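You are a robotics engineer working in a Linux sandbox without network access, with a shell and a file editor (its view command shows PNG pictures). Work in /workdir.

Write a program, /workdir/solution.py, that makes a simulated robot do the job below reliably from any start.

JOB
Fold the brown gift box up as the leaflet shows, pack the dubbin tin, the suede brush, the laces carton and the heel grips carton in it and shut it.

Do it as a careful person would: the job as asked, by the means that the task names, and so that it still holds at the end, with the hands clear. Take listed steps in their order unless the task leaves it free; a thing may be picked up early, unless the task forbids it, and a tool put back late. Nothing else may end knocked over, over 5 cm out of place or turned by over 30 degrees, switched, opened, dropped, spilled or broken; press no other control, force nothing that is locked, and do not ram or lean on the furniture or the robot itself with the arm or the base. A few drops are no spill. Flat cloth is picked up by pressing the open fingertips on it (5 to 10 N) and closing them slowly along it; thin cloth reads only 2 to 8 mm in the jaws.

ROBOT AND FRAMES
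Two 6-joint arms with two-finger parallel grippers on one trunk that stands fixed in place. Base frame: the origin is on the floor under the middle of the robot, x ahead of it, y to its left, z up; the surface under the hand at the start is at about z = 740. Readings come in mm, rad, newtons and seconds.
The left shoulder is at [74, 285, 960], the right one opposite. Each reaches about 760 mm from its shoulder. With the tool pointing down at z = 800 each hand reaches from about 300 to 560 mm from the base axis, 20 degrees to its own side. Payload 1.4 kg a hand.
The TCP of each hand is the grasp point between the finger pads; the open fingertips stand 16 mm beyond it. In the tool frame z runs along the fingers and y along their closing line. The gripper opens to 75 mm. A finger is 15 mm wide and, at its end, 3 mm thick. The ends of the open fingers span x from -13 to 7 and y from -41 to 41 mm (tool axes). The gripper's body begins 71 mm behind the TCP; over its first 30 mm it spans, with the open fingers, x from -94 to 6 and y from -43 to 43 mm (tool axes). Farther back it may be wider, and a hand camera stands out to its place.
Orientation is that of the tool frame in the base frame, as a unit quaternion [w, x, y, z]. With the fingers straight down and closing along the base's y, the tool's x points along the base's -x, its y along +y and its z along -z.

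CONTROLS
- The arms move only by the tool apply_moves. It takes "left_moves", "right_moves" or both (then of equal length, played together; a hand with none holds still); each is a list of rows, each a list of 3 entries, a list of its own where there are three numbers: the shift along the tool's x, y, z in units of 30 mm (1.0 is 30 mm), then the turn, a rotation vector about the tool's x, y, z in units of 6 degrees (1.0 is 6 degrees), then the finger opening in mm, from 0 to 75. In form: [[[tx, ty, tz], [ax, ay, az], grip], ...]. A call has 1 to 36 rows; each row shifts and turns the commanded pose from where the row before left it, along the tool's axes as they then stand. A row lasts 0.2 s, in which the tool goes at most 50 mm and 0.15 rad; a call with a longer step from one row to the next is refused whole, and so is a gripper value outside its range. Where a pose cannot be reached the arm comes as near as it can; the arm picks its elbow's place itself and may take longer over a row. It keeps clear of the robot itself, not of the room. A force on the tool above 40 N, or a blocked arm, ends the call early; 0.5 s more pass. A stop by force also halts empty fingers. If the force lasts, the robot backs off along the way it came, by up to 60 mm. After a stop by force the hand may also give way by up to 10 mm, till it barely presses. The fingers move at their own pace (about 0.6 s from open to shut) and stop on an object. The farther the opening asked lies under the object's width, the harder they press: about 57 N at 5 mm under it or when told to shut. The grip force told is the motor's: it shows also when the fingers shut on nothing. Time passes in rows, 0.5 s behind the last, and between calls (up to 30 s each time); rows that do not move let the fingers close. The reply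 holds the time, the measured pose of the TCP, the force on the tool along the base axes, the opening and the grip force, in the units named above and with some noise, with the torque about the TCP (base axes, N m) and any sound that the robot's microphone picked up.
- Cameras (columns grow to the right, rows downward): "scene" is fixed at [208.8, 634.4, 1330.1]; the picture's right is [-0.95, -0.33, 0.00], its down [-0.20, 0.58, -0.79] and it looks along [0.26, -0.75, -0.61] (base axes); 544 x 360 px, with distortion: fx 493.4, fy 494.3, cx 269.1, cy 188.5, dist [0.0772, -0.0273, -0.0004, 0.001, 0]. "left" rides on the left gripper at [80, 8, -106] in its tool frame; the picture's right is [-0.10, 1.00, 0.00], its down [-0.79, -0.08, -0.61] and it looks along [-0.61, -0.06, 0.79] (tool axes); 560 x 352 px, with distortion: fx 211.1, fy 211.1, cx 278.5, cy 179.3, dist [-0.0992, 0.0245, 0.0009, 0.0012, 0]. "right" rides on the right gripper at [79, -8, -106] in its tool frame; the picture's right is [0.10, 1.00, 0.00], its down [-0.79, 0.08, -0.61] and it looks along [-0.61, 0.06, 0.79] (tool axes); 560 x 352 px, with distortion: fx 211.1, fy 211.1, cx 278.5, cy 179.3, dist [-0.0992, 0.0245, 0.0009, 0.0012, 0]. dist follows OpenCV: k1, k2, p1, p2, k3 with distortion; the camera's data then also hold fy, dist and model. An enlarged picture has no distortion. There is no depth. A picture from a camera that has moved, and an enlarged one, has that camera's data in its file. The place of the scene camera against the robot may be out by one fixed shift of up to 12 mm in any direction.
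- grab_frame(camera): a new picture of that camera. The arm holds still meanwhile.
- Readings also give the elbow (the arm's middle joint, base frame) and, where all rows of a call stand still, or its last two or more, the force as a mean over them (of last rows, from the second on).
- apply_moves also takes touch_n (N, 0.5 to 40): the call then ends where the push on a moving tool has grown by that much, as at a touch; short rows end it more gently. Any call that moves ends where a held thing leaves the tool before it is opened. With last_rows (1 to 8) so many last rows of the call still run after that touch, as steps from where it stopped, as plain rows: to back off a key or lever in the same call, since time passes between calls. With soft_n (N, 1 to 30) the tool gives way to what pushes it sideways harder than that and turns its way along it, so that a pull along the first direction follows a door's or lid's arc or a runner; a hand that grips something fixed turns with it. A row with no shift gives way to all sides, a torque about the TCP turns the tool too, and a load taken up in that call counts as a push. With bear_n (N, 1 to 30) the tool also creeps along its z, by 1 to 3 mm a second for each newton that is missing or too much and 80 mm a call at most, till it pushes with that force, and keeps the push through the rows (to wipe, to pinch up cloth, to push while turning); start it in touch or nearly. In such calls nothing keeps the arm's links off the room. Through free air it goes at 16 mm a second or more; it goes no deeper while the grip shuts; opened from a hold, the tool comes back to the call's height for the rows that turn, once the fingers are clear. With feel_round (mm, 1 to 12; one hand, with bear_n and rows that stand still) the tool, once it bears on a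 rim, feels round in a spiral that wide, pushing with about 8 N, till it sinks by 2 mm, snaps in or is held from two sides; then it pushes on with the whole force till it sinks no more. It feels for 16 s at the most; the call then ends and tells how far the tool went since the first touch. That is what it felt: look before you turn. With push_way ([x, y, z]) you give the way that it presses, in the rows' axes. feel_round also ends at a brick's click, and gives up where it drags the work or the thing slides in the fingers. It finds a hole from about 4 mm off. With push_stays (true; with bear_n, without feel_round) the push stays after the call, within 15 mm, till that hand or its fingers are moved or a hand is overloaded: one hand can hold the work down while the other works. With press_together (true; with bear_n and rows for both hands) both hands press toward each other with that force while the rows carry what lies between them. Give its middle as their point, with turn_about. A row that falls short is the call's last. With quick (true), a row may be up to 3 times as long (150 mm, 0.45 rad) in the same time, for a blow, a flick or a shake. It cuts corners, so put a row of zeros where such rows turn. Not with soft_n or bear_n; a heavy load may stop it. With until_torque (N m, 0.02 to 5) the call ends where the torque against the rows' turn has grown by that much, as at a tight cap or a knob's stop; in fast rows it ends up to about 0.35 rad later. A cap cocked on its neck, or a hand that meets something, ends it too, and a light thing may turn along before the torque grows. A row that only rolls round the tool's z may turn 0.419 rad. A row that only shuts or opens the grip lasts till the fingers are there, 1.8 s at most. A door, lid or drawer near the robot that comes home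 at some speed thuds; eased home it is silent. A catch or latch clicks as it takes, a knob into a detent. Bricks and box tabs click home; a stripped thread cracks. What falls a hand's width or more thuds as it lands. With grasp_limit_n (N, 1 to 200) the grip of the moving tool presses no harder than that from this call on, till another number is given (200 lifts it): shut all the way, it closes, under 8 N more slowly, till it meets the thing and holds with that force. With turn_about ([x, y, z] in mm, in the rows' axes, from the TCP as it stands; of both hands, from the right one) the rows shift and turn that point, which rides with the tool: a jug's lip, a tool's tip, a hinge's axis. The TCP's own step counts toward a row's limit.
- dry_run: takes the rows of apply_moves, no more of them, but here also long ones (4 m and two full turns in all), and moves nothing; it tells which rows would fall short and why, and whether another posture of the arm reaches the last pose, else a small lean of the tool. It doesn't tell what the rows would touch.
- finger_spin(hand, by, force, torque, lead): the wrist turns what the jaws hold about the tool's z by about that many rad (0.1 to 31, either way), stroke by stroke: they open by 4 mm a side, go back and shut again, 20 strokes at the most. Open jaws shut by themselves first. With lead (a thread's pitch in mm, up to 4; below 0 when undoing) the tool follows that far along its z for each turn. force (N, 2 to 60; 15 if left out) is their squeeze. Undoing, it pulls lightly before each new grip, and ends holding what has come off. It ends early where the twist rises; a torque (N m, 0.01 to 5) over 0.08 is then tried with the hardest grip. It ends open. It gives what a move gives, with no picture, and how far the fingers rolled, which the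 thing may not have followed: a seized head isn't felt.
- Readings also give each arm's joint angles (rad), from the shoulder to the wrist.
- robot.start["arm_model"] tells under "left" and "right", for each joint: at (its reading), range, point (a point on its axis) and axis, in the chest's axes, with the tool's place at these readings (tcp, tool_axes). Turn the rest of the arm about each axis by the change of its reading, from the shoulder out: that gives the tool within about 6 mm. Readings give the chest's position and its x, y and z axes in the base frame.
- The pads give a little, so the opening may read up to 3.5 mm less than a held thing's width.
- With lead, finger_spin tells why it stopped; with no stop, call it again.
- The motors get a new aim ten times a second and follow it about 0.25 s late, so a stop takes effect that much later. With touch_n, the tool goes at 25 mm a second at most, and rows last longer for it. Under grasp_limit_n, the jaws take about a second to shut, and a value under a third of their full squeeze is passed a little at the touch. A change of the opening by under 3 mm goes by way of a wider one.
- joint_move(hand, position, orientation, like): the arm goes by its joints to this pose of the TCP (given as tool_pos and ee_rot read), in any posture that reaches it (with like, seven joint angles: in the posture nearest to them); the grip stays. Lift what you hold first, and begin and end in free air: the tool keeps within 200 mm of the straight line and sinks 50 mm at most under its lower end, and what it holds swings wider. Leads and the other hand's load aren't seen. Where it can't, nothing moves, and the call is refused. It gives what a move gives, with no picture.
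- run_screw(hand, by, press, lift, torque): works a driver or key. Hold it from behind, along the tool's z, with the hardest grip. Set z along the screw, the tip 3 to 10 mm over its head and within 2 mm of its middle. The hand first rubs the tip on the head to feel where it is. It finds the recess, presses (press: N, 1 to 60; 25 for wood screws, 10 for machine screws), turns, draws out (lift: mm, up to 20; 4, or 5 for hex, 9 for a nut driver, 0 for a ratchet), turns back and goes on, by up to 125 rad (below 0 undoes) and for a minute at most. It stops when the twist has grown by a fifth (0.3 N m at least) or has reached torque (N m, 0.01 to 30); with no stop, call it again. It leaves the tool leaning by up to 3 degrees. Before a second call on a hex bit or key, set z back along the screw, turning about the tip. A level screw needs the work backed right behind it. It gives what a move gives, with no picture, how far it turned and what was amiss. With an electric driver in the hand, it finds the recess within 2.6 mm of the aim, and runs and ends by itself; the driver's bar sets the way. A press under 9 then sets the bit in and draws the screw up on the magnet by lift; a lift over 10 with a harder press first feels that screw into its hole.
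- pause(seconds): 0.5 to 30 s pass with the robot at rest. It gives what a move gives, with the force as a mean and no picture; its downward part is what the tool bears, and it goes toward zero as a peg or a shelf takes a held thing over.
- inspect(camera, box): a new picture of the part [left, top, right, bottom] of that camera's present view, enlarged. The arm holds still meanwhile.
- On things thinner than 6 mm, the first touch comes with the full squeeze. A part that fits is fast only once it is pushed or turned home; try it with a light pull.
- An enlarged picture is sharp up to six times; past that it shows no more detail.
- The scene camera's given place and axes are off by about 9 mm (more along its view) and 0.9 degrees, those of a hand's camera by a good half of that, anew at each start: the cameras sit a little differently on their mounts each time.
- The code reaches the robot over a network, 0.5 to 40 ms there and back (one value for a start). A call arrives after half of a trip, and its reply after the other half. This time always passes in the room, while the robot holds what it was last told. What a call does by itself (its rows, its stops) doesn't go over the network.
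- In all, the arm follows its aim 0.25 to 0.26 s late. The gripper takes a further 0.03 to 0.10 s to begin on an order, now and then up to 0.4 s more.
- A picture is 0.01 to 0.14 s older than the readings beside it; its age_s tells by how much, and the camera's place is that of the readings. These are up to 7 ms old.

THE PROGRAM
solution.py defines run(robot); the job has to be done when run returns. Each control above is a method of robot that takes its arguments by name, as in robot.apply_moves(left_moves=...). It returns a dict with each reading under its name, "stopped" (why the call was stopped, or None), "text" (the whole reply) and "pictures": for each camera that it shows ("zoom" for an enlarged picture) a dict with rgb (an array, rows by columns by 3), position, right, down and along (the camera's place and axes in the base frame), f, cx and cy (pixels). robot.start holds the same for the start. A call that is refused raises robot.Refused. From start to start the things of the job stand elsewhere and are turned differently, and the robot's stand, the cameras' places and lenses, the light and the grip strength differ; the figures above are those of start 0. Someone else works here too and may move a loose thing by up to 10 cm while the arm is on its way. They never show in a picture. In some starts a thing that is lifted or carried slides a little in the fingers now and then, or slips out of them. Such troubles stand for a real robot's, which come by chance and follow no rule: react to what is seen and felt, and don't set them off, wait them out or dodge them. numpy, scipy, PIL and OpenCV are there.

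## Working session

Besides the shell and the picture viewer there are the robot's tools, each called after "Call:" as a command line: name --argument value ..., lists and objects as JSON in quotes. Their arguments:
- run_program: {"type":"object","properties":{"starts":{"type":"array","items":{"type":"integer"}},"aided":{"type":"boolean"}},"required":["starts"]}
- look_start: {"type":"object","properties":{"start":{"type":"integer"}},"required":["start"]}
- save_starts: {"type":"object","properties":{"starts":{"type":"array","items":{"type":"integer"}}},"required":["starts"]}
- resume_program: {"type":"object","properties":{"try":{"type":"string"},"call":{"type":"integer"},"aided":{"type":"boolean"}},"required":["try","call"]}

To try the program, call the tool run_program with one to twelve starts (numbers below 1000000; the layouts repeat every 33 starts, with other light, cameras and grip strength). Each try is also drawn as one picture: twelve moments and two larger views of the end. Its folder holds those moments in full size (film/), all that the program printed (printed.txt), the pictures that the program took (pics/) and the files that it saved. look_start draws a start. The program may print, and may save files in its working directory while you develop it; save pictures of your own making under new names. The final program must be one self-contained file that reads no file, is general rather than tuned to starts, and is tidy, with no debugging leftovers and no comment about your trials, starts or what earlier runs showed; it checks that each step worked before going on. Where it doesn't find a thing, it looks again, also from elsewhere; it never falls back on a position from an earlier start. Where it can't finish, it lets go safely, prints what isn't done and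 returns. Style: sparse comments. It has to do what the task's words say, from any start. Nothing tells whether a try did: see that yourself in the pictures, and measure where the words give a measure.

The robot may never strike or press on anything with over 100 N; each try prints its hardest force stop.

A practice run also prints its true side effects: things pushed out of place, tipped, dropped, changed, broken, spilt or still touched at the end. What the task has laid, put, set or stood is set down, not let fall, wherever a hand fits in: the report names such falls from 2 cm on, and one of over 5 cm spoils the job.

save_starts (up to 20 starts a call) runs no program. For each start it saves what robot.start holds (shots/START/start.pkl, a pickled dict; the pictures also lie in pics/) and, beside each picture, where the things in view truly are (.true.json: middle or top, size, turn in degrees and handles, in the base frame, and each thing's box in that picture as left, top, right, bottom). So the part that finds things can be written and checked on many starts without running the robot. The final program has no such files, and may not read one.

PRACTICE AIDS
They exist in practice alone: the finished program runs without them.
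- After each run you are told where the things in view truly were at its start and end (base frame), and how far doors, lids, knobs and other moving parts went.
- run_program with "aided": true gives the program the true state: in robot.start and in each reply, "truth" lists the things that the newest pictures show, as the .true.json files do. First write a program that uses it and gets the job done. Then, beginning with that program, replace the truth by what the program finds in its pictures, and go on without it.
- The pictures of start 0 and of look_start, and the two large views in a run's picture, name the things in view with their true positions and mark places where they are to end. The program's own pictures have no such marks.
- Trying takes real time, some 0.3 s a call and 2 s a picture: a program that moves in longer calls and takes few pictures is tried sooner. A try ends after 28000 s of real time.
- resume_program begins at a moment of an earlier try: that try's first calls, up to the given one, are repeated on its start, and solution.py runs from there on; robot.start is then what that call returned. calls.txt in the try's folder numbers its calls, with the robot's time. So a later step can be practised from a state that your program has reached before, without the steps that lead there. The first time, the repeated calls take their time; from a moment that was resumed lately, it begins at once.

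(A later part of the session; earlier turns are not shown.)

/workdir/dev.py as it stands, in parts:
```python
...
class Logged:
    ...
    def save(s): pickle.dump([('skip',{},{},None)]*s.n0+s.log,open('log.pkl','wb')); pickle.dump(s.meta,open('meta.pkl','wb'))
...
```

Call:
run_program --starts '[231,232,233,234,235,236,237,238,239,240]'

```text
start 231: the program ran to its end; ended at 1365 s after 647 calls; force stops 0; side effects: none; picture: runs/092_start231/film.png
truly, at the start (base frame, mm): brown gift box middle [367.0, -118.0, 741.0], turned -68.0 degrees; dubbin tin middle [206.0, 142.0, 751.0], turned -173.0 degrees; brown gift box inside top [369.0, -118.0, 743.0], turned -68.0 degrees; suede brush middle [353.0, 160.0, 753.0], turned -151.0 degrees; laces carton middle [397.0, -375.0, 749.0], turned -166.0 degrees; heel grips carton middle [220.0, -340.0, 749.0], turned -87.0 degrees; brown gift box left side middle [321.0, -4.0, 741.0], turned to 0.0 degrees (shut 90.0, open 0.0); brown gift box left front ear middle [237.0, -39.0, 741.0], turned to -0.0 degrees (shut 90.0, open 0.0); brown gift box left back ear middle [404.0, 29.0, 741.0], turned to 0.0 degrees (shut 90.0, open 0.0); brown gift box right front ear middle [329.0, -267.0, 741.0], turned to -0.0 degrees (shut 90.0, open 0.0); brown gift box inner wall middle [239.0, -170.0, 741.0], turned to 0.0 degrees (shut 90.0, open 0.0); brown gift box wall top middle [262.0, -161.0, 741.0], turned to -0.0 degrees (shut 90.0, open 0.0); brown gift box front wall middle [285.0, -152.0, 741.0], turned to -0.0 degrees (shut 90.0, open 0.0); brown gift box right side middle [414.0, -233.0, 741.0], turned to 0.0 degrees (shut 90.0, open 0.0); brown gift box back wall middle [450.0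, -85.0, 741.0], turned to -0.0 degrees (shut 90.0, open 0.0); brown gift box left lid wing middle [488.0, 52.0, 741.0], turned to 0.0 degrees (shut 90.0, open 0.0)
truly, at the end (base frame, mm): brown gift box middle [383.0, 9.0, 741.0], turned 166.0 degrees; dubbin tin middle [336.0, 38.0, 754.0], turned 175.0 degrees; brown gift box inside top [383.0, 7.0, 743.0], turned 166.0 degrees; laces carton middle [335.0, -15.0, 752.0], turned 168.0 degrees; heel grips carton middle [407.0, -35.0, 752.0], turned -12.0 degrees; skate wheel middle [242.0, 377.0, 776.0], turned 0.0 degrees; thumb nut middle [323.0, 362.0, 756.0], turned -90.0 degrees; skate wheel middle [242.0, 457.0, 776.0], turned 0.0 degrees; toe stop middle [385.0, 362.0, 769.0], turned -90.0 degrees; parts board middle [363.0, 417.0, 759.0], turned -90.0 degrees; cushion washer middle [388.0, 417.0, 760.0], turned -90.0 degrees; red skate truck middle [464.0, 417.0, 771.0], turned -90.0 degrees; brown gift box wall top middle [399.0, 72.0, 785.0], turned to 89.9 degrees (shut 90.0, open 0.0); brown gift box front wall middle [399.0, 75.0, 763.0], turned to 89.3 degrees (shut 90.0, open 0.0); brown gift box right side middle [285.0, 33.0, 763.0], turned to 89.6 degrees (shut 90.0, open 0.0); brown gift box inner wall middle [398.0, 68.0, 763.0], turned to 89.2 degrees (shut 90.0, open 0.0)
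truly, parts that move: brown gift box left side turns from 90 (shut) to 0 (open) degrees: 0 at the start, 0 to 144 on the way, 89.6 at the end; brown gift box left front ear turns from 90 (shut) to 0 (open) degrees: -0 at the start, -22.7 to 138.8 on the way, 89.5 at the end; brown gift box left back ear turns from 90 (shut) to 0 (open) degrees: 0 at the start, -22.7 to 140.2 on the way, 89.4 at the end; brown gift box right front ear turns from 90 (shut) to 0 (open) degrees: -0 at the start, -17.1 to 143.1 on the way, 89.5 at the end; brown gift box inner wall turns from 90 (shut) to 0 (open) degrees: 0 at the start, -1.4 to 108.8 on the way, 89.2 at the end; brown gift box wall top turns from 90 (shut) to 0 (open) degrees: -0 at the start, -0.3 to 98.7 on the way, 89.9 at the end; brown gift box front wall turns from 90 (shut) to 0 (open) degrees: -0 at the start, -1.4 to 91.9 on the way, 89.3 at the end; brown gift box right side turns from 90 (shut) to 0 (open) degrees: 0 at the start, 0 to 142 on the way, 89.6 at the end
Could not fold the left front ear in: the right hand falls short.
Could not fold the left front ear in: the right hand falls short.
The box is folded, packed and shut.

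start 232: the program ran to its end; ended at 1563 s after 741 calls; force stops 4, the hardest at 40 N; side effects: none; picture: runs/092_start232/film.png
truly, at the start (base frame, mm): brown gift box middle [412.0, -178.0, 741.0], turned -98.0 degrees; dubbin tin middle [428.0, 94.0, 751.0], turned -77.0 degrees; brown gift box inside top [413.0, -178.0, 743.0], turned -98.0 degrees; suede brush middle [614.0, 142.0, 753.0], turned -20.0 degrees; laces carton middle [355.0, -383.0, 749.0], turned -26.0 degrees; heel grips carton middle [452.0, -408.0, 749.0], turned 116.0 degrees; brown gift box right front ear middle [304.0, -287.0, 741.0], turned to -0.0 degrees (shut 90.0, open 0.0); brown gift box right side middle [394.0, -300.0, 741.0], turned to 0.0 degrees (shut 90.0, open 0.0); brown gift box left front ear middle [339.0, -43.0, 741.0], turned to -0.0 degrees (shut 90.0, open 0.0); brown gift box inner wall middle [274.0, -158.0, 741.0], turned to -0.0 degrees (shut 90.0, open 0.0); brown gift box right back ear middle [482.0, -313.0, 741.0], turned to 0.0 degrees (shut 90.0, open 0.0); brown gift box wall top middle [299.0, -162.0, 741.0], turned to -0.0 degrees (shut 90.0, open 0.0); brown gift box front wall middle [323.0, -165.0, 741.0], turned to -0.0 degrees (shut 90.0, open 0.0); brown gift box left side middle [429.0, -56.0, 741.0], turned to 0.0 degrees (shut 90.0, open 0.0); brown gift box back wall middle [500.0, -191.0, 741.0], turned to -0.0 degrees (shut 90.0, open 0.0); brown gift box right lid wing middle [570.0, -315.0, 741.0], turned to 0.0 degrees (shut 90.0, open 0.0)
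truly, at the end (base frame, mm): brown gift box middle [402.0, 12.0, 741.0], turned 167.0 degrees; dubbin tin middle [353.0, 41.0, 754.0], turned -92.0 degrees; brown gift box inside top [402.0, 11.0, 743.0], turned 167.0 degrees; suede brush middle [444.0, 27.0, 756.0], turned -14.0 degrees; laces carton middle [353.0, -17.0, 752.0], turned -12.0 degrees; heel grips carton middle [427.0, -31.0, 752.0], turned 167.0 degrees; skate wheel middle [342.0, 327.0, 776.0], turned 0.0 degrees; skate wheel middle [342.0, 407.0, 776.0], turned 0.0 degrees; thumb nut middle [423.0, 312.0, 756.0], turned -90.0 degrees; yellow cone cushion middle [423.0, 367.0, 754.0], turned -90.0 degrees; blue barrel cushion middle [423.0, 422.0, 754.0], turned -90.0 degrees; parts board middle [463.0, 367.0, 759.0], turned -90.0 degrees; toe stop middle [485.0, 312.0, 769.0], turned -90.0 degrees; cushion washer middle [488.0, 367.0, 760.0], turned -90.0 degrees; cushion washer middle [488.0, 422.0, 760.0], turned -90.0 degrees; brown gift box back wall middle [386.0, -54.0, 763.0], turned to 87.2 degrees (shut 90.0, open 0.0)
truly, parts that move: brown gift box right front ear turns from 90 (shut) to 0 (open) degrees: -0 at the start, -10.4 to 144.3 on the way, 89.5 at the end; brown gift box right side turns from 90 (shut) to 0 (open) degrees: 0 at the start, 0 to 139.4 on the way, 89.8 at the end; brown gift box left front ear turns from 90 (shut) to 0 (open) degrees: -0 at the start, -8.2 to 128.8 on the way, 89.5 at the end; brown gift box inner wall turns from 90 (shut) to 0 (open) degrees: -0 at the start, -1.4 to 110.3 on the way, 89.1 at the end; brown gift box right back ear turns from 90 (shut) to 0 (open) degrees: 0 at the start, -10.4 to 143.9 on the way, 89.3 at the end; brown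 gift box wall top turns from 90 (shut) to 0 (open) degrees: -0 at the start, -0.3 to 97.9 on the way, 89.9 at the end; brown gift box front wall turns from 90 (shut) to 0 (open) degrees: -0 at the start, -1 to 95.2 on the way, 89.3 at the end; brown gift box left side turns from 90 (shut) to 0 (open) degrees: 0 at the start, 0 to 138.3 on the way, 89.7 at the end
The box is folded, packed and shut.

start 233: the program ran to its end; ended at 1484 s after 685 calls; force stops 1, the hardest at 40 N; side effects: none; picture: runs/092_start233/film.png
truly, at the start (base frame, mm): brown gift box middle [529.0, 11.0, 741.0], turned 100.0 degrees; dubbin tin middle [568.0, 205.0, 751.0], turned 102.0 degrees; brown gift box inside top [528.0, 11.0, 743.0], turned 100.0 degrees; suede brush middle [381.0, 218.0, 753.0], turned -1.0 degrees; laces carton middle [486.0, -385.0, 749.0], turned 43.0 degrees; heel grips carton middle [382.0, -383.0, 749.0], turned -152.0 degrees; brown gift box right lid wing middle [337.0, 93.0, 741.0], turned to 0.0 degrees (shut 90.0, open 0.0); brown gift box left lid wing middle [374.0, -130.0, 741.0], turned to 0.0 degrees (shut 90.0, open 0.0); brown gift box right back ear middle [421.0, 118.0, 741.0], turned to 0.0 degrees (shut 90.0, open 0.0); brown gift box lid middle [358.0, -18.0, 741.0], turned to 0.0 degrees (shut 90.0, open 0.0); brown gift box left back ear middle [462.0, -125.0, 741.0], turned to 0.0 degrees (shut 90.0, open 0.0); brown gift box lid flap middle [280.0, -31.0, 741.0], turned to -0.0 degrees (shut 90.0, open 0.0); brown gift box back wall middle [441.0, -4.0, 741.0], turned to -0.0 degrees (shut 90.0, open 0.0); brown gift box right side middle [509.0, 133.0, 741.0], turned to 0.0 degrees (shut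 90.0, open 0.0); skate wheel middle [392.0, 327.0, 776.0], turned 0.0 degrees; brown gift box left side middle [550.0, -110.0, 741.0], turned to 0.0 degrees (shut 90.0, open 0.0)
truly, at the end (base frame, mm): brown gift box middle [448.0, -23.0, 741.0], turned 171.0 degrees; dubbin tin middle [399.0, 4.0, 754.0], turned 32.0 degrees; brown gift box inside top [448.0, -25.0, 743.0], turned 171.0 degrees; suede brush middle [495.0, -7.0, 756.0], turned -10.0 degrees; heel grips carton middle [480.0, -61.0, 752.0], turned 171.0 degrees; skate wheel middle [392.0, 327.0, 776.0], turned 0.0 degrees; skate wheel middle [392.0, 407.0, 776.0], turned 0.0 degrees; yellow cone cushion middle [473.0, 367.0, 754.0], turned -90.0 degrees; thumb nut middle [473.0, 312.0, 756.0], turned -90.0 degrees; blue barrel cushion middle [473.0, 422.0, 754.0], turned -90.0 degrees; parts board middle [513.0, 367.0, 759.0], turned -90.0 degrees; brown gift box right back ear middle [362.0, -75.0, 763.0], turned to 89.3 degrees (shut 90.0, open 0.0); toe stop middle [535.0, 312.0, 769.0], turned -90.0 degrees; cushion washer middle [538.0, 367.0, 760.0], turned -90.0 degrees; cushion washer middle [538.0, 422.0, 760.0], turned -90.0 degrees; brown gift box back wall middle [437.0, -91.0, 763.0], turned to 87.2 degrees (shut 90.0, open 0.0)
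truly, parts that move: brown gift box right lid wing turns from 90 (shut) to 0 (open) degrees: 0 at the start, 0 to 143.1 on the way, 87.5 at the end; brown gift box left lid wing turns from 90 (shut) to 0 (open) degrees: 0 at the start, 0 to 152.2 on the way, 88.1 at the end; brown gift box right back ear turns from 90 (shut) to 0 (open) degrees: 0 at the start, -8.6 to 143.2 on the way, 89.3 at the end; brown gift box lid turns from 90 (shut) to 0 (open) degrees: 0 at the start, -0.4 to 95.8 on the way, 95.8 at the end; brown gift box left back ear turns from 90 (shut) to 0 (open) degrees: 0 at the start, -8.6 to 139.1 on the way, 90 at the end; brown gift box lid flap turns from 90 (shut) to 0 (open) degrees: -0 at the start, -0 to 116.4 on the way, 83.7 at the end; brown gift box back wall turns from 90 (shut) to 0 (open) degrees: -0 at the start, -2 to 90.6 on the way, 87.2 at the end; brown gift box right side turns from 90 (shut) to 0 (open) degrees: 0 at the start, 0 to 138.5 on the way, 89.8 at the end
The box is folded, packed and shut.

start 234: the program ran to its end; ended at 1413 s after 679 calls; force stops 3, the hardest at 40 N; side effects: none; picture: runs/092_start234/film.png
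truly, at the start (base frame, mm): brown gift box middle [437.0, -162.0, 741.0], turned -68.0 degrees; dubbin tin middle [456.0, 93.0, 751.0], turned 79.0 degrees; brown gift box inside top [439.0, -161.0, 743.0], turned -68.0 degrees; suede brush middle [573.0, 135.0, 753.0], turned 148.0 degrees; laces carton middle [389.0, -449.0, 749.0], turned 77.0 degrees; heel grips carton middle [566.0, -340.0, 749.0], turned -28.0 degrees; skate wheel middle [342.0, 357.0, 776.0], turned 0.0 degrees; skate wheel middle [342.0, 277.0, 776.0], turned 0.0 degrees; brown gift box right front ear middle [400.0, -310.0, 741.0], turned to -0.0 degrees (shut 90.0, open 0.0); brown gift box inner wall middle [309.0, -214.0, 741.0], turned to 0.0 degrees (shut 90.0, open 0.0); brown gift box wall top middle [332.0, -205.0, 741.0], turned to -0.0 degrees (shut 90.0, open 0.0); blue barrel cushion middle [423.0, 372.0, 754.0], turned -90.0 degrees; brown gift box front wall middle [355.0, -196.0, 741.0], turned to -0.0 degrees (shut 90.0, open 0.0); yellow cone cushion middle [423.0, 317.0, 754.0], turned -90.0 degrees; brown gift box right side middle [484.0, -276.0, 741.0], turned to 0.0 degrees (shut 90.0, open 0.0); thumb nut middle [423.0, 262.0, 756.0], turned -90.0 degrees
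truly, at the end (base frame, mm): brown gift box middle [424.0, -49.0, 741.0], turned 168.0 degrees; dubbin tin middle [375.0, -17.0, 754.0], turned 69.0 degrees; brown gift box inside top [424.0, -50.0, 743.0], turned 168.0 degrees; suede brush middle [469.0, -28.0, 756.0], turned 167.0 degrees; laces carton middle [372.0, -75.0, 752.0], turned 169.0 degrees; heel grips carton middle [458.0, -87.0, 752.0], turned -11.0 degrees; skate wheel middle [342.0, 357.0, 776.0], turned 0.0 degrees; skate wheel middle [342.0, 277.0, 776.0], turned 0.0 degrees; yellow cone cushion middle [423.0, 317.0, 754.0], turned -90.0 degrees; blue barrel cushion middle [423.0, 372.0, 754.0], turned -90.0 degrees; thumb nut middle [423.0, 262.0, 756.0], turned -90.0 degrees; parts board middle [463.0, 317.0, 759.0], turned -90.0 degrees; cushion washer middle [488.0, 317.0, 760.0], turned -90.0 degrees; cushion washer middle [488.0, 372.0, 760.0], turned -90.0 degrees; toe stop middle [485.0, 262.0, 769.0], turned -90.0 degrees; brown gift box right back ear middle [335.0, -96.0, 763.0], turned to 89.4 degrees (shut 90.0, open 0.0)
truly, parts that move: brown gift box right front ear turns from 90 (shut) to 0 (open) degrees: -0 at the start, -11 to 143.2 on the way, 89.5 at the end; brown gift box inner wall turns from 90 (shut) to 0 (open) degrees: 0 at the start, -1.4 to 110 on the way, 89.6 at the end; brown gift box wall top turns from 90 (shut) to 0 (open) degrees: -0 at the start, -0.4 to 98.2 on the way, 89.5 at the end; brown gift box front wall turns from 90 (shut) to 0 (open) degrees: -0 at the start, -1.4 to 92.5 on the way, 89.3 at the end; brown gift box right side turns from 90 (shut) to 0 (open) degrees: 0 at the start, 0 to 139.6 on the way, 89.7 at the end; brown gift box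 back wall turns from 90 (shut) to 0 (open) degrees: -0 at the start, -0.8 to 90.6 on the way, 87.7 at the end; brown gift box right back ear turns from 90 (shut) to 0 (open) degrees: 0 at the start, -11 to 144.1 on the way, 89.4 at the end; brown gift box left side turns from 90 (shut) to 0 (open) degrees: 0 at the start, 0 to 141.2 on the way, 89.7 at the end
The box is folded, packed and shut.

start 235: the program ran to its end; ended at 1304 s after 632 calls; force stops 1, the hardest at 40 N; side effects: none; picture: runs/092_start235/film.png
truly, at the start (base frame, mm): brown gift box middle [369.0, -44.0, 741.0], turned -91.0 degrees; dubbin tin middle [432.0, 230.0, 751.0], turned 20.0 degrees; brown gift box inside top [370.0, -44.0, 743.0], turned -91.0 degrees; suede brush middle [327.0, 188.0, 753.0], turned 8.0 degrees; laces carton middle [494.0, -262.0, 749.0], turned 38.0 degrees; heel grips carton middle [277.0, -295.0, 749.0], turned 24.0 degrees; brown gift box left front ear middle [280.0, 80.0, 741.0], turned to -0.0 degrees (shut 90.0, open 0.0); brown gift box left side middle [371.0, 79.0, 741.0], turned to 0.0 degrees (shut 90.0, open 0.0); brown gift box right front ear middle [275.0, -165.0, 741.0], turned to -0.0 degrees (shut 90.0, open 0.0); brown gift box front wall middle [279.0, -43.0, 741.0], turned to -0.0 degrees (shut 90.0, open 0.0); brown gift box left back ear middle [460.0, 77.0, 741.0], turned to 0.0 degrees (shut 90.0, open 0.0); brown gift box wall top middle [255.0, -42.0, 741.0], turned to -0.0 degrees (shut 90.0, open 0.0); brown gift box right side middle [366.0, -168.0, 741.0], turned to 0.0 degrees (shut 90.0, open 0.0); brown gift box inner wall middle [230.0, -41.0, 741.0], turned to 0.0 degrees (shut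 90.0, open 0.0); brown gift box back wall middle [458.0, -46.0, 741.0], turned to -0.0 degrees (shut 90.0, open 0.0); brown gift box right back ear middle [455.0, -169.0, 741.0], turned to 0.0 degrees (shut 90.0, open 0.0)
truly, at the end (base frame, mm): brown gift box middle [377.0, 21.0, 741.0], turned 168.0 degrees; dubbin tin middle [332.0, 46.0, 754.0], turned -22.0 degrees; brown gift box inside top [377.0, 20.0, 743.0], turned 168.0 degrees; suede brush middle [422.0, 36.0, 756.0], turned -13.0 degrees; laces carton middle [326.0, -10.0, 752.0], turned -11.0 degrees; heel grips carton middle [402.0, -20.0, 752.0], turned -12.0 degrees; skate wheel middle [292.0, 377.0, 776.0], turned 0.0 degrees; thumb nut middle [373.0, 362.0, 756.0], turned -90.0 degrees; yellow cone cushion middle [373.0, 417.0, 754.0], turned -90.0 degrees; toe stop middle [435.0, 362.0, 769.0], turned -90.0 degrees; parts board middle [413.0, 417.0, 759.0], turned -90.0 degrees; cushion washer middle [438.0, 417.0, 760.0], turned -90.0 degrees; brown gift box right front ear middle [317.0, 99.0, 763.0], turned to 89.5 degrees (shut 90.0, open 0.0); brown gift box wall top middle [390.0, 84.0, 785.0], turned to 90.2 degrees (shut 90.0, open 0.0); red skate truck middle [514.0, 417.0, 771.0], turned -90.0 degrees; brown gift box front wall middle [391.0, 88.0, 763.0], turned to 89.3 degrees (shut 90.0, open 0.0)
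truly, parts that move: brown gift box left front ear turns from 90 (shut) to 0 (open) degrees: -0 at the start, -15 to 139 on the way, 89.5 at the end; brown gift box left side turns from 90 (shut) to 0 (open) degrees: 0 at the start, 0 to 141.5 on the way, 89.7 at the end; brown gift box right front ear turns from 90 (shut) to 0 (open) degrees: -0 at the start, -14.6 to 142.5 on the way, 89.5 at the end; brown gift box front wall turns from 90 (shut) to 0 (open) degrees: -0 at the start, -1.8 to 92.7 on the way, 89.3 at the end; brown gift box left back ear turns from 90 (shut) to 0 (open) degrees: 0 at the start, -15 to 139.2 on the way, 89.3 at the end; brown gift box wall top turns from 90 (shut) to 0 (open) degrees: -0 at the start, -0.4 to 98.7 on the way, 90.2 at the end; brown gift box right side turns from 90 (shut) to 0 (open) degrees: 0 at the start, 0 to 141.3 on the way, 89.7 at the end; brown gift box inner wall turns from 90 (shut) to 0 (open) degrees: 0 at the start, 0 to 109.7 on the way, 88.9 at the end
Could not fold the sides up: stopped (right hand): the force on the tool passed its limit at 40 N (the readings are fro.
The box is folded, packed and shut.

start 236: the program ran to its end; ended at 1498 s after 717 calls; force stops 0; side effects: none; picture: runs/092_start236/film.png
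truly, at the start (base frame, mm): brown gift box middle [339.0, -106.0, 741.0], turned -96.0 degrees; dubbin tin middle [208.0, 100.0, 751.0], turned 80.0 degrees; brown gift box inside top [341.0, -106.0, 743.0], turned -96.0 degrees; suede brush middle [339.0, 124.0, 753.0], turned -13.0 degrees; laces carton middle [310.0, -318.0, 749.0], turned -164.0 degrees; heel grips carton middle [412.0, -336.0, 749.0], turned 19.0 degrees; brown gift box left front ear middle [262.0, 26.0, 741.0], turned to -0.0 degrees (shut 90.0, open 0.0); brown gift box left side middle [352.0, 16.0, 741.0], turned to 0.0 degrees (shut 90.0, open 0.0); brown gift box front wall middle [250.0, -97.0, 741.0], turned to -0.0 degrees (shut 90.0, open 0.0); brown gift box wall top middle [225.0, -94.0, 741.0], turned to -0.0 degrees (shut 90.0, open 0.0); brown gift box inner wall middle [201.0, -91.0, 741.0], turned to 0.0 degrees (shut 90.0, open 0.0); brown gift box left back ear middle [440.0, 6.0, 741.0], turned to 0.0 degrees (shut 90.0, open 0.0); brown gift box right side middle [326.0, -229.0, 741.0], turned to 0.0 degrees (shut 90.0, open 0.0); brown gift box right front ear middle [235.0, -219.0, 741.0], turned to -0.0 degrees (shut 90.0, open 0.0); brown gift box right back ear middle [414.0, -238.0, 741.0], turned to 0.0 degrees (shut 90.0, open 0.0); brown gift box back wall middle [428.0, -116.0, 741.0], turned to -0.0 degrees (shut 90.0, open 0.0)
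truly, at the end (base frame, mm): brown gift box middle [414.0, -8.0, 741.0], turned 166.0 degrees; dubbin tin middle [371.0, 22.0, 754.0], turned 66.0 degrees; brown gift box inside top [413.0, -10.0, 743.0], turned 166.0 degrees; suede brush middle [464.0, 8.0, 756.0], turned -13.0 degrees; laces carton middle [369.0, -33.0, 752.0], turned 167.0 degrees; heel grips carton middle [451.0, -49.0, 752.0], turned -12.0 degrees; toe stop middle [385.0, 312.0, 769.0], turned -90.0 degrees; parts board middle [363.0, 367.0, 759.0], turned -90.0 degrees; cushion washer middle [388.0, 367.0, 760.0], turned -90.0 degrees; red skate truck middle [464.0, 367.0, 771.0], turned -90.0 degrees; brown gift box right front ear middle [356.0, 72.0, 763.0], turned to 89.5 degrees (shut 90.0, open 0.0); brown gift box right back ear middle [323.0, -53.0, 763.0], turned to 89.3 degrees (shut 90.0, open 0.0); brown gift box back wall middle [398.0, -75.0, 763.0], turned to 86.6 degrees (shut 90.0, open 0.0); brown gift box wall top middle [429.0, 55.0, 785.0], turned to 89.6 degrees (shut 90.0, open 0.0); brown gift box right side middle [315.0, 15.0, 763.0], turned to 89.1 degrees (shut 90.0, open 0.0); brown gift box front wall middle [430.0, 58.0, 763.0], turned to 89.3 degrees (shut 90.0, open 0.0)
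truly, parts that move: brown gift box left front ear turns from 90 (shut) to 0 (open) degrees: -0 at the start, -17.6 to 139.3 on the way, 89.5 at the end; brown gift box left side turns from 90 (shut) to 0 (open) degrees: 0 at the start, 0 to 142.1 on the way, 89.1 at the end; brown gift box front wall turns from 90 (shut) to 0 (open) degrees: -0 at the start, -1.1 to 92.2 on the way, 89.3 at the end; brown gift box wall top turns from 90 (shut) to 0 (open) degrees: -0 at the start, -0.4 to 98.6 on the way, 89.6 at the end; brown gift box inner wall turns from 90 (shut) to 0 (open) degrees: 0 at the start, 0 to 110.4 on the way, 89.5 at the end; brown gift box left back ear turns from 90 (shut) to 0 (open) degrees: 0 at the start, -17.5 to 138.3 on the way, 89.3 at the end; brown gift box right side turns from 90 (shut) to 0 (open) degrees: 0 at the start, 0 to 139.1 on the way, 89.1 at the end; brown gift box right front ear turns from 90 (shut) to 0 (open) degrees: -0 at the start, -9.9 to 143.2 on the way, 89.5 at the end
The box is folded, packed and shut.

start 237: the program ran to its end; ended at 1341 s after 647 calls; force stops 0; side effects: none; picture: runs/092_start237/film.png
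truly, at the start (base frame, mm): brown gift box middle [420.0, -76.0, 741.0], turned -69.0 degrees; dubbin tin middle [352.0, 140.0, 751.0], turned -108.0 degrees; brown gift box inside top [422.0, -75.0, 743.0], turned -69.0 degrees; suede brush middle [625.0, 228.0, 753.0], turned 65.0 degrees; laces carton middle [377.0, -354.0, 749.0], turned 65.0 degrees; heel grips carton middle [508.0, -269.0, 749.0], turned 80.0 degrees; brown gift box left side middle [375.0, 39.0, 741.0], turned to 0.0 degrees (shut 90.0, open 0.0); brown gift box left front ear middle [290.0, 5.0, 741.0], turned to -0.0 degrees (shut 90.0, open 0.0); brown gift box left back ear middle [458.0, 71.0, 741.0], turned to 0.0 degrees (shut 90.0, open 0.0); brown gift box inner wall middle [291.0, -127.0, 741.0], turned to 0.0 degrees (shut 90.0, open 0.0); brown gift box wall top middle [314.0, -118.0, 741.0], turned to -0.0 degrees (shut 90.0, open 0.0); brown gift box front wall middle [337.0, -109.0, 741.0], turned to -0.0 degrees (shut 90.0, open 0.0); brown gift box right front ear middle [380.0, -224.0, 741.0], turned to -0.0 degrees (shut 90.0, open 0.0); brown gift box left lid wing middle [543.0, 93.0, 741.0], turned to 0.0 degrees (shut 90.0, open 0.0); brown gift box right side middle [465.0, -191.0, 741.0], turned to 0.0 degrees (shut 90.0, open 0.0); brown gift box back wall middle [503.0, -43.0, 741.0], turned to -0.0 degrees (shut 90.0, open 0.0)
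truly, at the end (base frame, mm): brown gift box middle [430.0, 23.0, 741.0], turned 173.0 degrees; dubbin tin middle [377.0, 53.0, 754.0], turned -112.0 degrees; brown gift box inside top [430.0, 21.0, 743.0], turned 173.0 degrees; suede brush middle [471.0, 50.0, 756.0], turned -7.0 degrees; laces carton middle [384.0, -2.0, 752.0], turned 171.0 degrees; heel grips carton middle [466.0, -15.0, 752.0], turned -8.0 degrees; skate wheel middle [342.0, 377.0, 776.0], turned 0.0 degrees; thumb nut middle [423.0, 362.0, 756.0], turned -90.0 degrees; yellow cone cushion middle [423.0, 417.0, 754.0], turned -90.0 degrees; toe stop middle [485.0, 362.0, 769.0], turned -90.0 degrees; parts board middle [463.0, 417.0, 759.0], turned -90.0 degrees; cushion washer middle [488.0, 417.0, 760.0], turned -90.0 degrees; cushion washer middle [488.0, 472.0, 760.0], turned -90.0 degrees; brown gift box wall top middle [438.0, 87.0, 785.0], turned to 89.5 degrees (shut 90.0, open 0.0); brown gift box right side middle [329.0, 35.0, 763.0], turned to 89.6 degrees (shut 90.0, open 0.0); brown gift box front wall middle [438.0, 90.0, 763.0], turned to 89.3 degrees (shut 90.0, open 0.0)
truly, parts that move: brown gift box left side turns from 90 (shut) to 0 (open) degrees: 0 at the start, 0 to 140.3 on the way, 89.6 at the end; brown gift box left front ear turns from 90 (shut) to 0 (open) degrees: -0 at the start, -12.4 to 138.4 on the way, 89.5 at the end; brown gift box left back ear turns from 90 (shut) to 0 (open) degrees: 0 at the start, -12.4 to 138.5 on the way, 89.5 at the end; brown gift box inner wall turns from 90 (shut) to 0 (open) degrees: 0 at the start, 0 to 110.1 on the way, 89.6 at the end; brown gift box wall top turns from 90 (shut) to 0 (open) degrees: -0 at the start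, -0.4 to 98.9 on the way, 89.5 at the end; brown gift box front wall turns from 90 (shut) to 0 (open) degrees: -0 at the start, -8.2 to 94.5 on the way, 89.3 at the end; brown gift box right front ear turns from 90 (shut) to 0 (open) degrees: -0 at the start, -12.3 to 141.9 on the way, 89.5 at the end; brown gift box left lid wing turns from 90 (shut) to 0 (open) degrees: 0 at the start, 0 to 154.9 on the way, 89.9 at the end
The box is folded, packed and shut.

start 238: the program ran to its end; ended at 1332 s after 632 calls; force stops 0; side effects: none; picture: runs/092_start238/film.png
truly, at the start (base frame, mm): brown gift box middle [362.0, -134.0, 741.0], turned -78.0 degrees; dubbin tin middle [409.0, 100.0, 751.0], turned 60.0 degrees; brown gift box inside top [364.0, -133.0, 743.0], turned -78.0 degrees; suede brush middle [515.0, 109.0, 753.0], turned 62.0 degrees; laces carton middle [606.0, -323.0, 749.0], turned 5.0 degrees; heel grips carton middle [359.0, -376.0, 749.0], turned -166.0 degrees; skate wheel middle [292.0, 407.0, 776.0], turned 0.0 degrees; skate wheel middle [292.0, 327.0, 776.0], turned 0.0 degrees; blue barrel cushion middle [373.0, 422.0, 754.0], turned -90.0 degrees; yellow cone cushion middle [373.0, 367.0, 754.0], turned -90.0 degrees; thumb nut middle [373.0, 312.0, 756.0], turned -90.0 degrees; cushion washer middle [438.0, 422.0, 760.0], turned -90.0 degrees; cushion washer middle [438.0, 367.0, 760.0], turned -90.0 degrees; parts board middle [413.0, 367.0, 759.0], turned -90.0 degrees; toe stop middle [435.0, 312.0, 769.0], turned -90.0 degrees; brown gift box right front ear middle [298.0, -273.0, 741.0], turned to -0.0 degrees (shut 90.0, open 0.0)
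truly, at the end (base frame, mm): brown gift box middle [405.0, -29.0, 741.0], turned 168.0 degrees; dubbin tin middle [355.0, -1.0, 754.0], turned 22.0 degrees; brown gift box inside top [405.0, -31.0, 743.0], turned 168.0 degrees; suede brush middle [452.0, -11.0, 756.0], turned -12.0 degrees; laces carton middle [353.0, -55.0, 752.0], turned -11.0 degrees; heel grips carton middle [439.0, -68.0, 752.0], turned 169.0 degrees; skate wheel middle [292.0, 327.0, 776.0], turned 0.0 degrees; skate wheel middle [292.0, 407.0, 776.0], turned 0.0 degrees; thumb nut middle [373.0, 312.0, 756.0], turned -90.0 degrees; yellow cone cushion middle [373.0, 367.0, 754.0], turned -90.0 degrees; blue barrel cushion middle [373.0, 422.0, 754.0], turned -90.0 degrees; toe stop middle [435.0, 312.0, 769.0], turned -90.0 degrees; parts board middle [413.0, 367.0, 759.0], turned -90.0 degrees; cushion washer middle [438.0, 367.0, 760.0], turned -90.0 degrees; cushion washer middle [438.0, 422.0, 760.0], turned -90.0 degrees; red skate truck middle [514.0, 367.0, 771.0], turned -90.0 degrees
truly, parts that move: brown gift box right front ear turns from 90 (shut) to 0 (open) degrees: -0 at the start, -13.9 to 144 on the way, 89.5 at the end; brown gift box right side turns from 90 (shut) to 0 (open) degrees: 0 at the start, 0 to 141 on the way, 89.7 at the end; brown gift box right back ear turns from 90 (shut) to 0 (open) degrees: 0 at the start, -13.9 to 143.2 on the way, 90 at the end; brown gift box back wall turns from 90 (shut) to 0 (open) degrees: -0 at the start, -1.1 to 90.6 on the way, 87.3 at the end; brown gift box right lid wing turns from 90 (shut) to 0 (open) degrees: 0 at the start, 0 to 149.9 on the way, 88.2 at the end; brown gift box left side turns from 90 (shut) to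 0 (open) degrees: 0 at the start, 0 to 142.4 on the way, 89.7 at the end; brown gift box front wall turns from 90 (shut) to 0 (open) degrees: -0 at the start, -1.6 to 92.1 on the way, 89.3 at the end; brown gift box wall top turns from 90 (shut) to 0 (open) degrees: -0 at the start, -0.4 to 98.6 on the way, 90.2 at the end
Could not turn the box: the dubbin tin cannot be picked up.
The box is folded, packed and shut.

start 239: the program ran to its end; ended at 1389 s after 645 calls; force stops 1, the hardest at 40 N; side effects: none; picture: runs/092_start239/film.png
truly, at the start (base frame, mm): brown gift box middle [491.0, -52.0, 741.0], turned -114.0 degrees; dubbin tin middle [548.0, 264.0, 751.0], turned -113.0 degrees; brown gift box inside top [492.0, -52.0, 743.0], turned -114.0 degrees; suede brush middle [343.0, 126.0, 753.0], turned -96.0 degrees; laces carton middle [432.0, -267.0, 749.0], turned -87.0 degrees; heel grips carton middle [474.0, -380.0, 749.0], turned -24.0 degrees; brown gift box right front ear middle [357.0, -127.0, 741.0], turned to -0.0 degrees (shut 90.0, open 0.0); brown gift box right side middle [441.0, -164.0, 741.0], turned to 0.0 degrees (shut 90.0, open 0.0); brown gift box inner wall middle [364.0, 5.0, 741.0], turned to 0.0 degrees (shut 90.0, open 0.0); brown gift box right back ear middle [522.0, -200.0, 741.0], turned to 0.0 degrees (shut 90.0, open 0.0); brown gift box front wall middle [409.0, -15.0, 741.0], turned to -0.0 degrees (shut 90.0, open 0.0); brown gift box wall top middle [386.0, -5.0, 741.0], turned to -0.0 degrees (shut 90.0, open 0.0); brown gift box left front ear middle [457.0, 98.0, 741.0], turned to -0.0 degrees (shut 90.0, open 0.0); brown gift box back wall middle [572.0, -88.0, 741.0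], turned to -0.0 degrees (shut 90.0, open 0.0); brown gift box right lid wing middle [606.0, -226.0, 741.0], turned to 0.0 degrees (shut 90.0, open 0.0); brown gift box left side middle [541.0, 61.0, 741.0], turned to 0.0 degrees (shut 90.0, open 0.0)
truly, at the end (base frame, mm): brown gift box middle [408.0, 26.0, 741.0], turned 174.0 degrees; dubbin tin middle [356.0, 55.0, 754.0], turned -151.0 degrees; brown gift box inside top [408.0, 24.0, 743.0], turned 174.0 degrees; suede brush middle [449.0, 47.0, 756.0], turned -6.0 degrees; laces carton middle [359.0, -6.0, 752.0], turned 175.0 degrees; heel grips carton middle [440.0, -7.0, 752.0], turned -7.0 degrees; skate wheel middle [392.0, 377.0, 776.0], turned 0.0 degrees; skate wheel middle [392.0, 457.0, 776.0], turned 0.0 degrees; thumb nut middle [473.0, 362.0, 756.0], turned -90.0 degrees; yellow cone cushion middle [473.0, 417.0, 754.0], turned -90.0 degrees; brown gift box right front ear middle [341.0, 97.0, 763.0], turned to 89.5 degrees (shut 90.0, open 0.0); blue barrel cushion middle [473.0, 472.0, 754.0], turned -90.0 degrees; toe stop middle [535.0, 362.0, 769.0], turned -90.0 degrees; brown gift box wall top middle [415.0, 90.0, 785.0], turned to 90.1 degrees (shut 90.0, open 0.0); parts board middle [513.0, 417.0, 759.0], turned -90.0 degrees; brown gift box front wall middle [415.0, 93.0, 763.0], turned to 89.3 degrees (shut 90.0, open 0.0)
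truly, parts that move: brown gift box right front ear turns from 90 (shut) to 0 (open) degrees: -0 at the start, -10.3 to 142.5 on the way, 89.5 at the end; brown gift box right side turns from 90 (shut) to 0 (open) degrees: 0 at the start, 0 to 139.3 on the way, 89.7 at the end; brown gift box inner wall turns from 90 (shut) to 0 (open) degrees: 0 at the start, 0 to 111.7 on the way, 89 at the end; brown gift box right back ear turns from 90 (shut) to 0 (open) degrees: 0 at the start, -10.3 to 143 on the way, 89.4 at the end; brown gift box front wall turns from 90 (shut) to 0 (open) degrees: -0 at the start, -1.4 to 94.2 on the way, 89.3 at the end; brown gift box wall top turns from 90 (shut) to 0 (open) degrees: -0 at the start, -0.5 to 98.4 on the way, 90.1 at the end; brown gift box left front ear turns from 90 (shut) to 0 (open) degrees: -0 at the start, -7.6 to 137.9 on the way, 89.5 at the end; brown gift box back wall turns from 90 (shut) to 0 (open) degrees: -0 at the start, -6.6 to 90.6 on the way, 87.3 at the end
The box is folded, packed and shut.

start 240: the program ran to its end; ended at 1331 s after 629 calls; force stops 0; side effects: gift dubbin is still touched; picture: runs/092_start240/film.png
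truly, at the start (base frame, mm): brown gift box middle [425.0, -47.0, 741.0], turned -100.0 degrees; dubbin tin middle [694.0, 100.0, 751.0], turned 32.0 degrees; brown gift box inside top [427.0, -48.0, 743.0], turned -100.0 degrees; suede brush middle [387.0, 214.0, 753.0], turned -109.0 degrees; laces carton middle [394.0, -270.0, 749.0], turned 88.0 degrees; heel grips carton middle [484.0, -351.0, 749.0], turned -156.0 degrees; brown gift box left front ear middle [358.0, 90.0, 741.0], turned to -0.0 degrees (shut 90.0, open 0.0); brown gift box inner wall middle [289.0, -22.0, 741.0], turned to 0.0 degrees (shut 90.0, open 0.0); brown gift box wall top middle [313.0, -27.0, 741.0], turned to -0.0 degrees (shut 90.0, open 0.0); brown gift box left side middle [447.0, 74.0, 741.0], turned to 0.0 degrees (shut 90.0, open 0.0); brown gift box front wall middle [337.0, -31.0, 741.0], turned to -0.0 degrees (shut 90.0, open 0.0); brown gift box right front ear middle [313.0, -152.0, 741.0], turned to -0.0 degrees (shut 90.0, open 0.0); brown gift box right side middle [403.0, -168.0, 741.0], turned to 0.0 degrees (shut 90.0, open 0.0); brown gift box left back ear middle [535.0, 58.0, 741.0], turned to 0.0 degrees (shut 90.0, open 0.0); brown gift box right back ear middle [490.0, -184.0, 741.0], turned to 0.0 degrees (shut 90.0, open 0.0); brown gift box back wall middle [513.0, -63.0, 741.0], turned to -0.0 degrees (shut 90.0, open 0.0)
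truly, at the end (base frame, mm): brown gift box middle [429.0, 26.0, 741.0], turned 169.0 degrees; dubbin tin middle [660.0, 117.0, 812.0], turned 33.0 degrees; brown gift box inside top [429.0, 24.0, 743.0], turned 169.0 degrees; suede brush middle [468.0, 42.0, 756.0], turned 168.0 degrees; laces carton middle [379.0, -1.0, 752.0], turned -10.0 degrees; heel grips carton middle [448.0, -15.0, 752.0], turned 170.0 degrees; brown gift box left front ear middle [515.0, 75.0, 763.0], turned to 89.5 degrees (shut 90.0, open 0.0); brown gift box left side middle [529.0, 6.0, 763.0], turned to 89.2 degrees (shut 90.0, open 0.0); brown gift box wall top middle [442.0, 89.0, 784.0], turned to 91.1 degrees (shut 90.0, open 0.0); brown gift box front wall middle [442.0, 92.0, 763.0], turned to 89.3 degrees (shut 90.0, open 0.0); brown gift box inner wall middle [441.0, 85.0, 763.0], turned to 87.9 degrees (shut 90.0, open 0.0); brown gift box left back ear middle [492.0, -54.0, 763.0], turned to 84.8 degrees (shut 90.0, open 0.0); brown gift box lid flap middle [394.0, -149.0, 880.0], turned to 57.1 degrees (shut 90.0, open 0.0); brown gift box right lid wing middle [307.0, -84.0, 829.0], turned to 86.4 degrees (shut 90.0, open 0.0); leaflet middle [843.0, -109.0, 855.0], turned -91.0 degrees; brown gift box left lid wing middle [497.0, -122.0, 829.0], turned to 95.7 degrees (shut 90.0, open 0.0)
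truly, parts that move: brown gift box left front ear turns from 90 (shut) to 0 (open) degrees: -0 at the start, -8.1 to 138.8 on the way, 89.5 at the end; brown gift box inner wall turns from 90 (shut) to 0 (open) degrees: 0 at the start, 0 to 109.7 on the way, 87.9 at the end; brown gift box wall top turns from 90 (shut) to 0 (open) degrees: -0 at the start, -0.4 to 97.2 on the way, 91.1 at the end; brown gift box left side turns from 90 (shut) to 0 (open) degrees: 0 at the start, 0 to 138.3 on the way, 89.2 at the end; brown gift box front wall turns from 90 (shut) to 0 (open) degrees: -0 at the start, -1.1 to 92.5 on the way, 89.3 at the end; brown gift box right front ear turns from 90 (shut) to 0 (open) degrees: -0 at the start, -10.4 to 143.2 on the way, 89.5 at the end; brown gift box right side turns from 90 (shut) to 0 (open) degrees: 0 at the start, 0 to 139.3 on the way, 89.2 at the end; brown gift box left back ear turns from 90 (shut) to 0 (open) degrees: 0 at the start, -8.1 to 140 on the way, 84.8 at the end
Could not pack the dubbin tin: the left hand cannot reach.
Could not pack the dubbin tin: the left hand cannot reach.
Could not pack the dubbin tin: the left hand cannot reach.
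Could not pack the dubbin tin: the left hand cannot reach.
Could not pack the dubbin tin: the left hand cannot reach.
Could not pack the dubbin tin: the left hand cannot reach.
Could not pack the dubbin tin: the left hand cannot reach.
Could not pack the dubbin tin: the left hand cannot reach.
Could not pack the dubbin tin: the left hand cannot reach.
Could not pack the dubbin tin: the left hand cannot reach.
Could not pack the dubbin tin: the left hand cannot reach.
Could not pack the dubbin tin: the left hand cannot reach.
Not done: pack the dubbin tin; shut the lid
```

```bash
cd /workdir; for d in runs/092_*; do echo "== $d $(tail -1 $d/calls.txt)"; cat $d/printed.txt; done
```

```text
== runs/092_start231 647 1365.0 s apply_moves
Could not fold the left front ear in: the right hand falls short.
Could not fold the left front ear in: the right hand falls short.
The box is folded, packed and shut.
== runs/092_start232 741 1562.7 s apply_moves
The box is folded, packed and shut.
== runs/092_start233 685 1484.4 s apply_moves
The box is folded, packed and shut.
== runs/092_start234 679 1412.9 s apply_moves
The box is folded, packed and shut.
== runs/092_start235 632 1303.7 s apply_moves
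Could not fold the sides up: stopped (right hand): the force on the tool passed its limit at 40 N (the readings are fro.
The box is folded, packed and shut.
== runs/092_start236 717 1498.0 s apply_moves
The box is folded, packed and shut.
== runs/092_start237 647 1341.4 s apply_moves
The box is folded, packed and shut.
== runs/092_start238 632 1332.0 s apply_moves
Could not turn the box: the dubbin tin cannot be picked up.
The box is folded, packed and shut.
== runs/092_start239 645 1388.6 s apply_moves
The box is folded, packed and shut.
== runs/092_start240 629 1331.3 s apply_moves
Could not pack the dubbin tin: the left hand cannot reach.
Could not pack the dubbin tin: the left hand cannot reach.
Could not pack the dubbin tin: the left hand cannot reach.
Could not pack the dubbin tin: the left hand cannot reach.
Could not pack the dubbin tin: the left hand cannot reach.
Could not pack the dubbin tin: the left hand cannot reach.
Could not pack the dubbin tin: the left hand cannot reach.
Could not pack the dubbin tin: the left hand cannot reach.
Could not pack the dubbin tin: the left hand cannot reach.
Could not pack the dubbin tin: the left hand cannot reach.
Could not pack the dubbin tin: the left hand cannot reach.
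Could not pack the dubbin tin: the left hand cannot reach.
Not done: pack the dubbin tin; shut the lid
```

```bash
cd /workdir; ls runs/092_start231 runs/092_start231/film; ls runs/092_start231/pics | tail -8; ./py - <<'E'
from PIL import Image, ImageDraw
import glob
M=Image.new('RGB',(5*400,4*260))
for k,s in enumerate(range(231,241)):
    fs=sorted(glob.glob(f'runs/092_start{s}/pics/*_left.png'),key=lambda f:int(f.split('/')[-1].split('_')[0]))
    fl=sorted(glob.glob(f'runs/092_start{s}/film/*.png'))
    for j,f in enumerate((fs[-1],fl[-1])):
        im=Image.open(f).convert('RGB'); im.thumbnail((400,260)); ImageDraw.Draw(im).text((4,4),str(s),fill=(0,255,255))
        M.paste(im,((k%5)*400,((k//5)*2+j)*260))
M.save('tmp/m.png')
E
```

```text
runs/092_start231:
calls.txt
film
film.png
pics
printed.txt
solution.py

runs/092_start231/film:
00_0s.png
01_57s.png
02_95s.png
03_123s.png
04_204s.png
05_313s.png
06_444s.png
07_611s.png
08_852s.png
09_1006s.png
10_1179s.png
11_1365s.png
674_right.json
674_right.png
680_left.json
680_left.png
694_left.json
694_left.png
696_left.json
696_left.png
```

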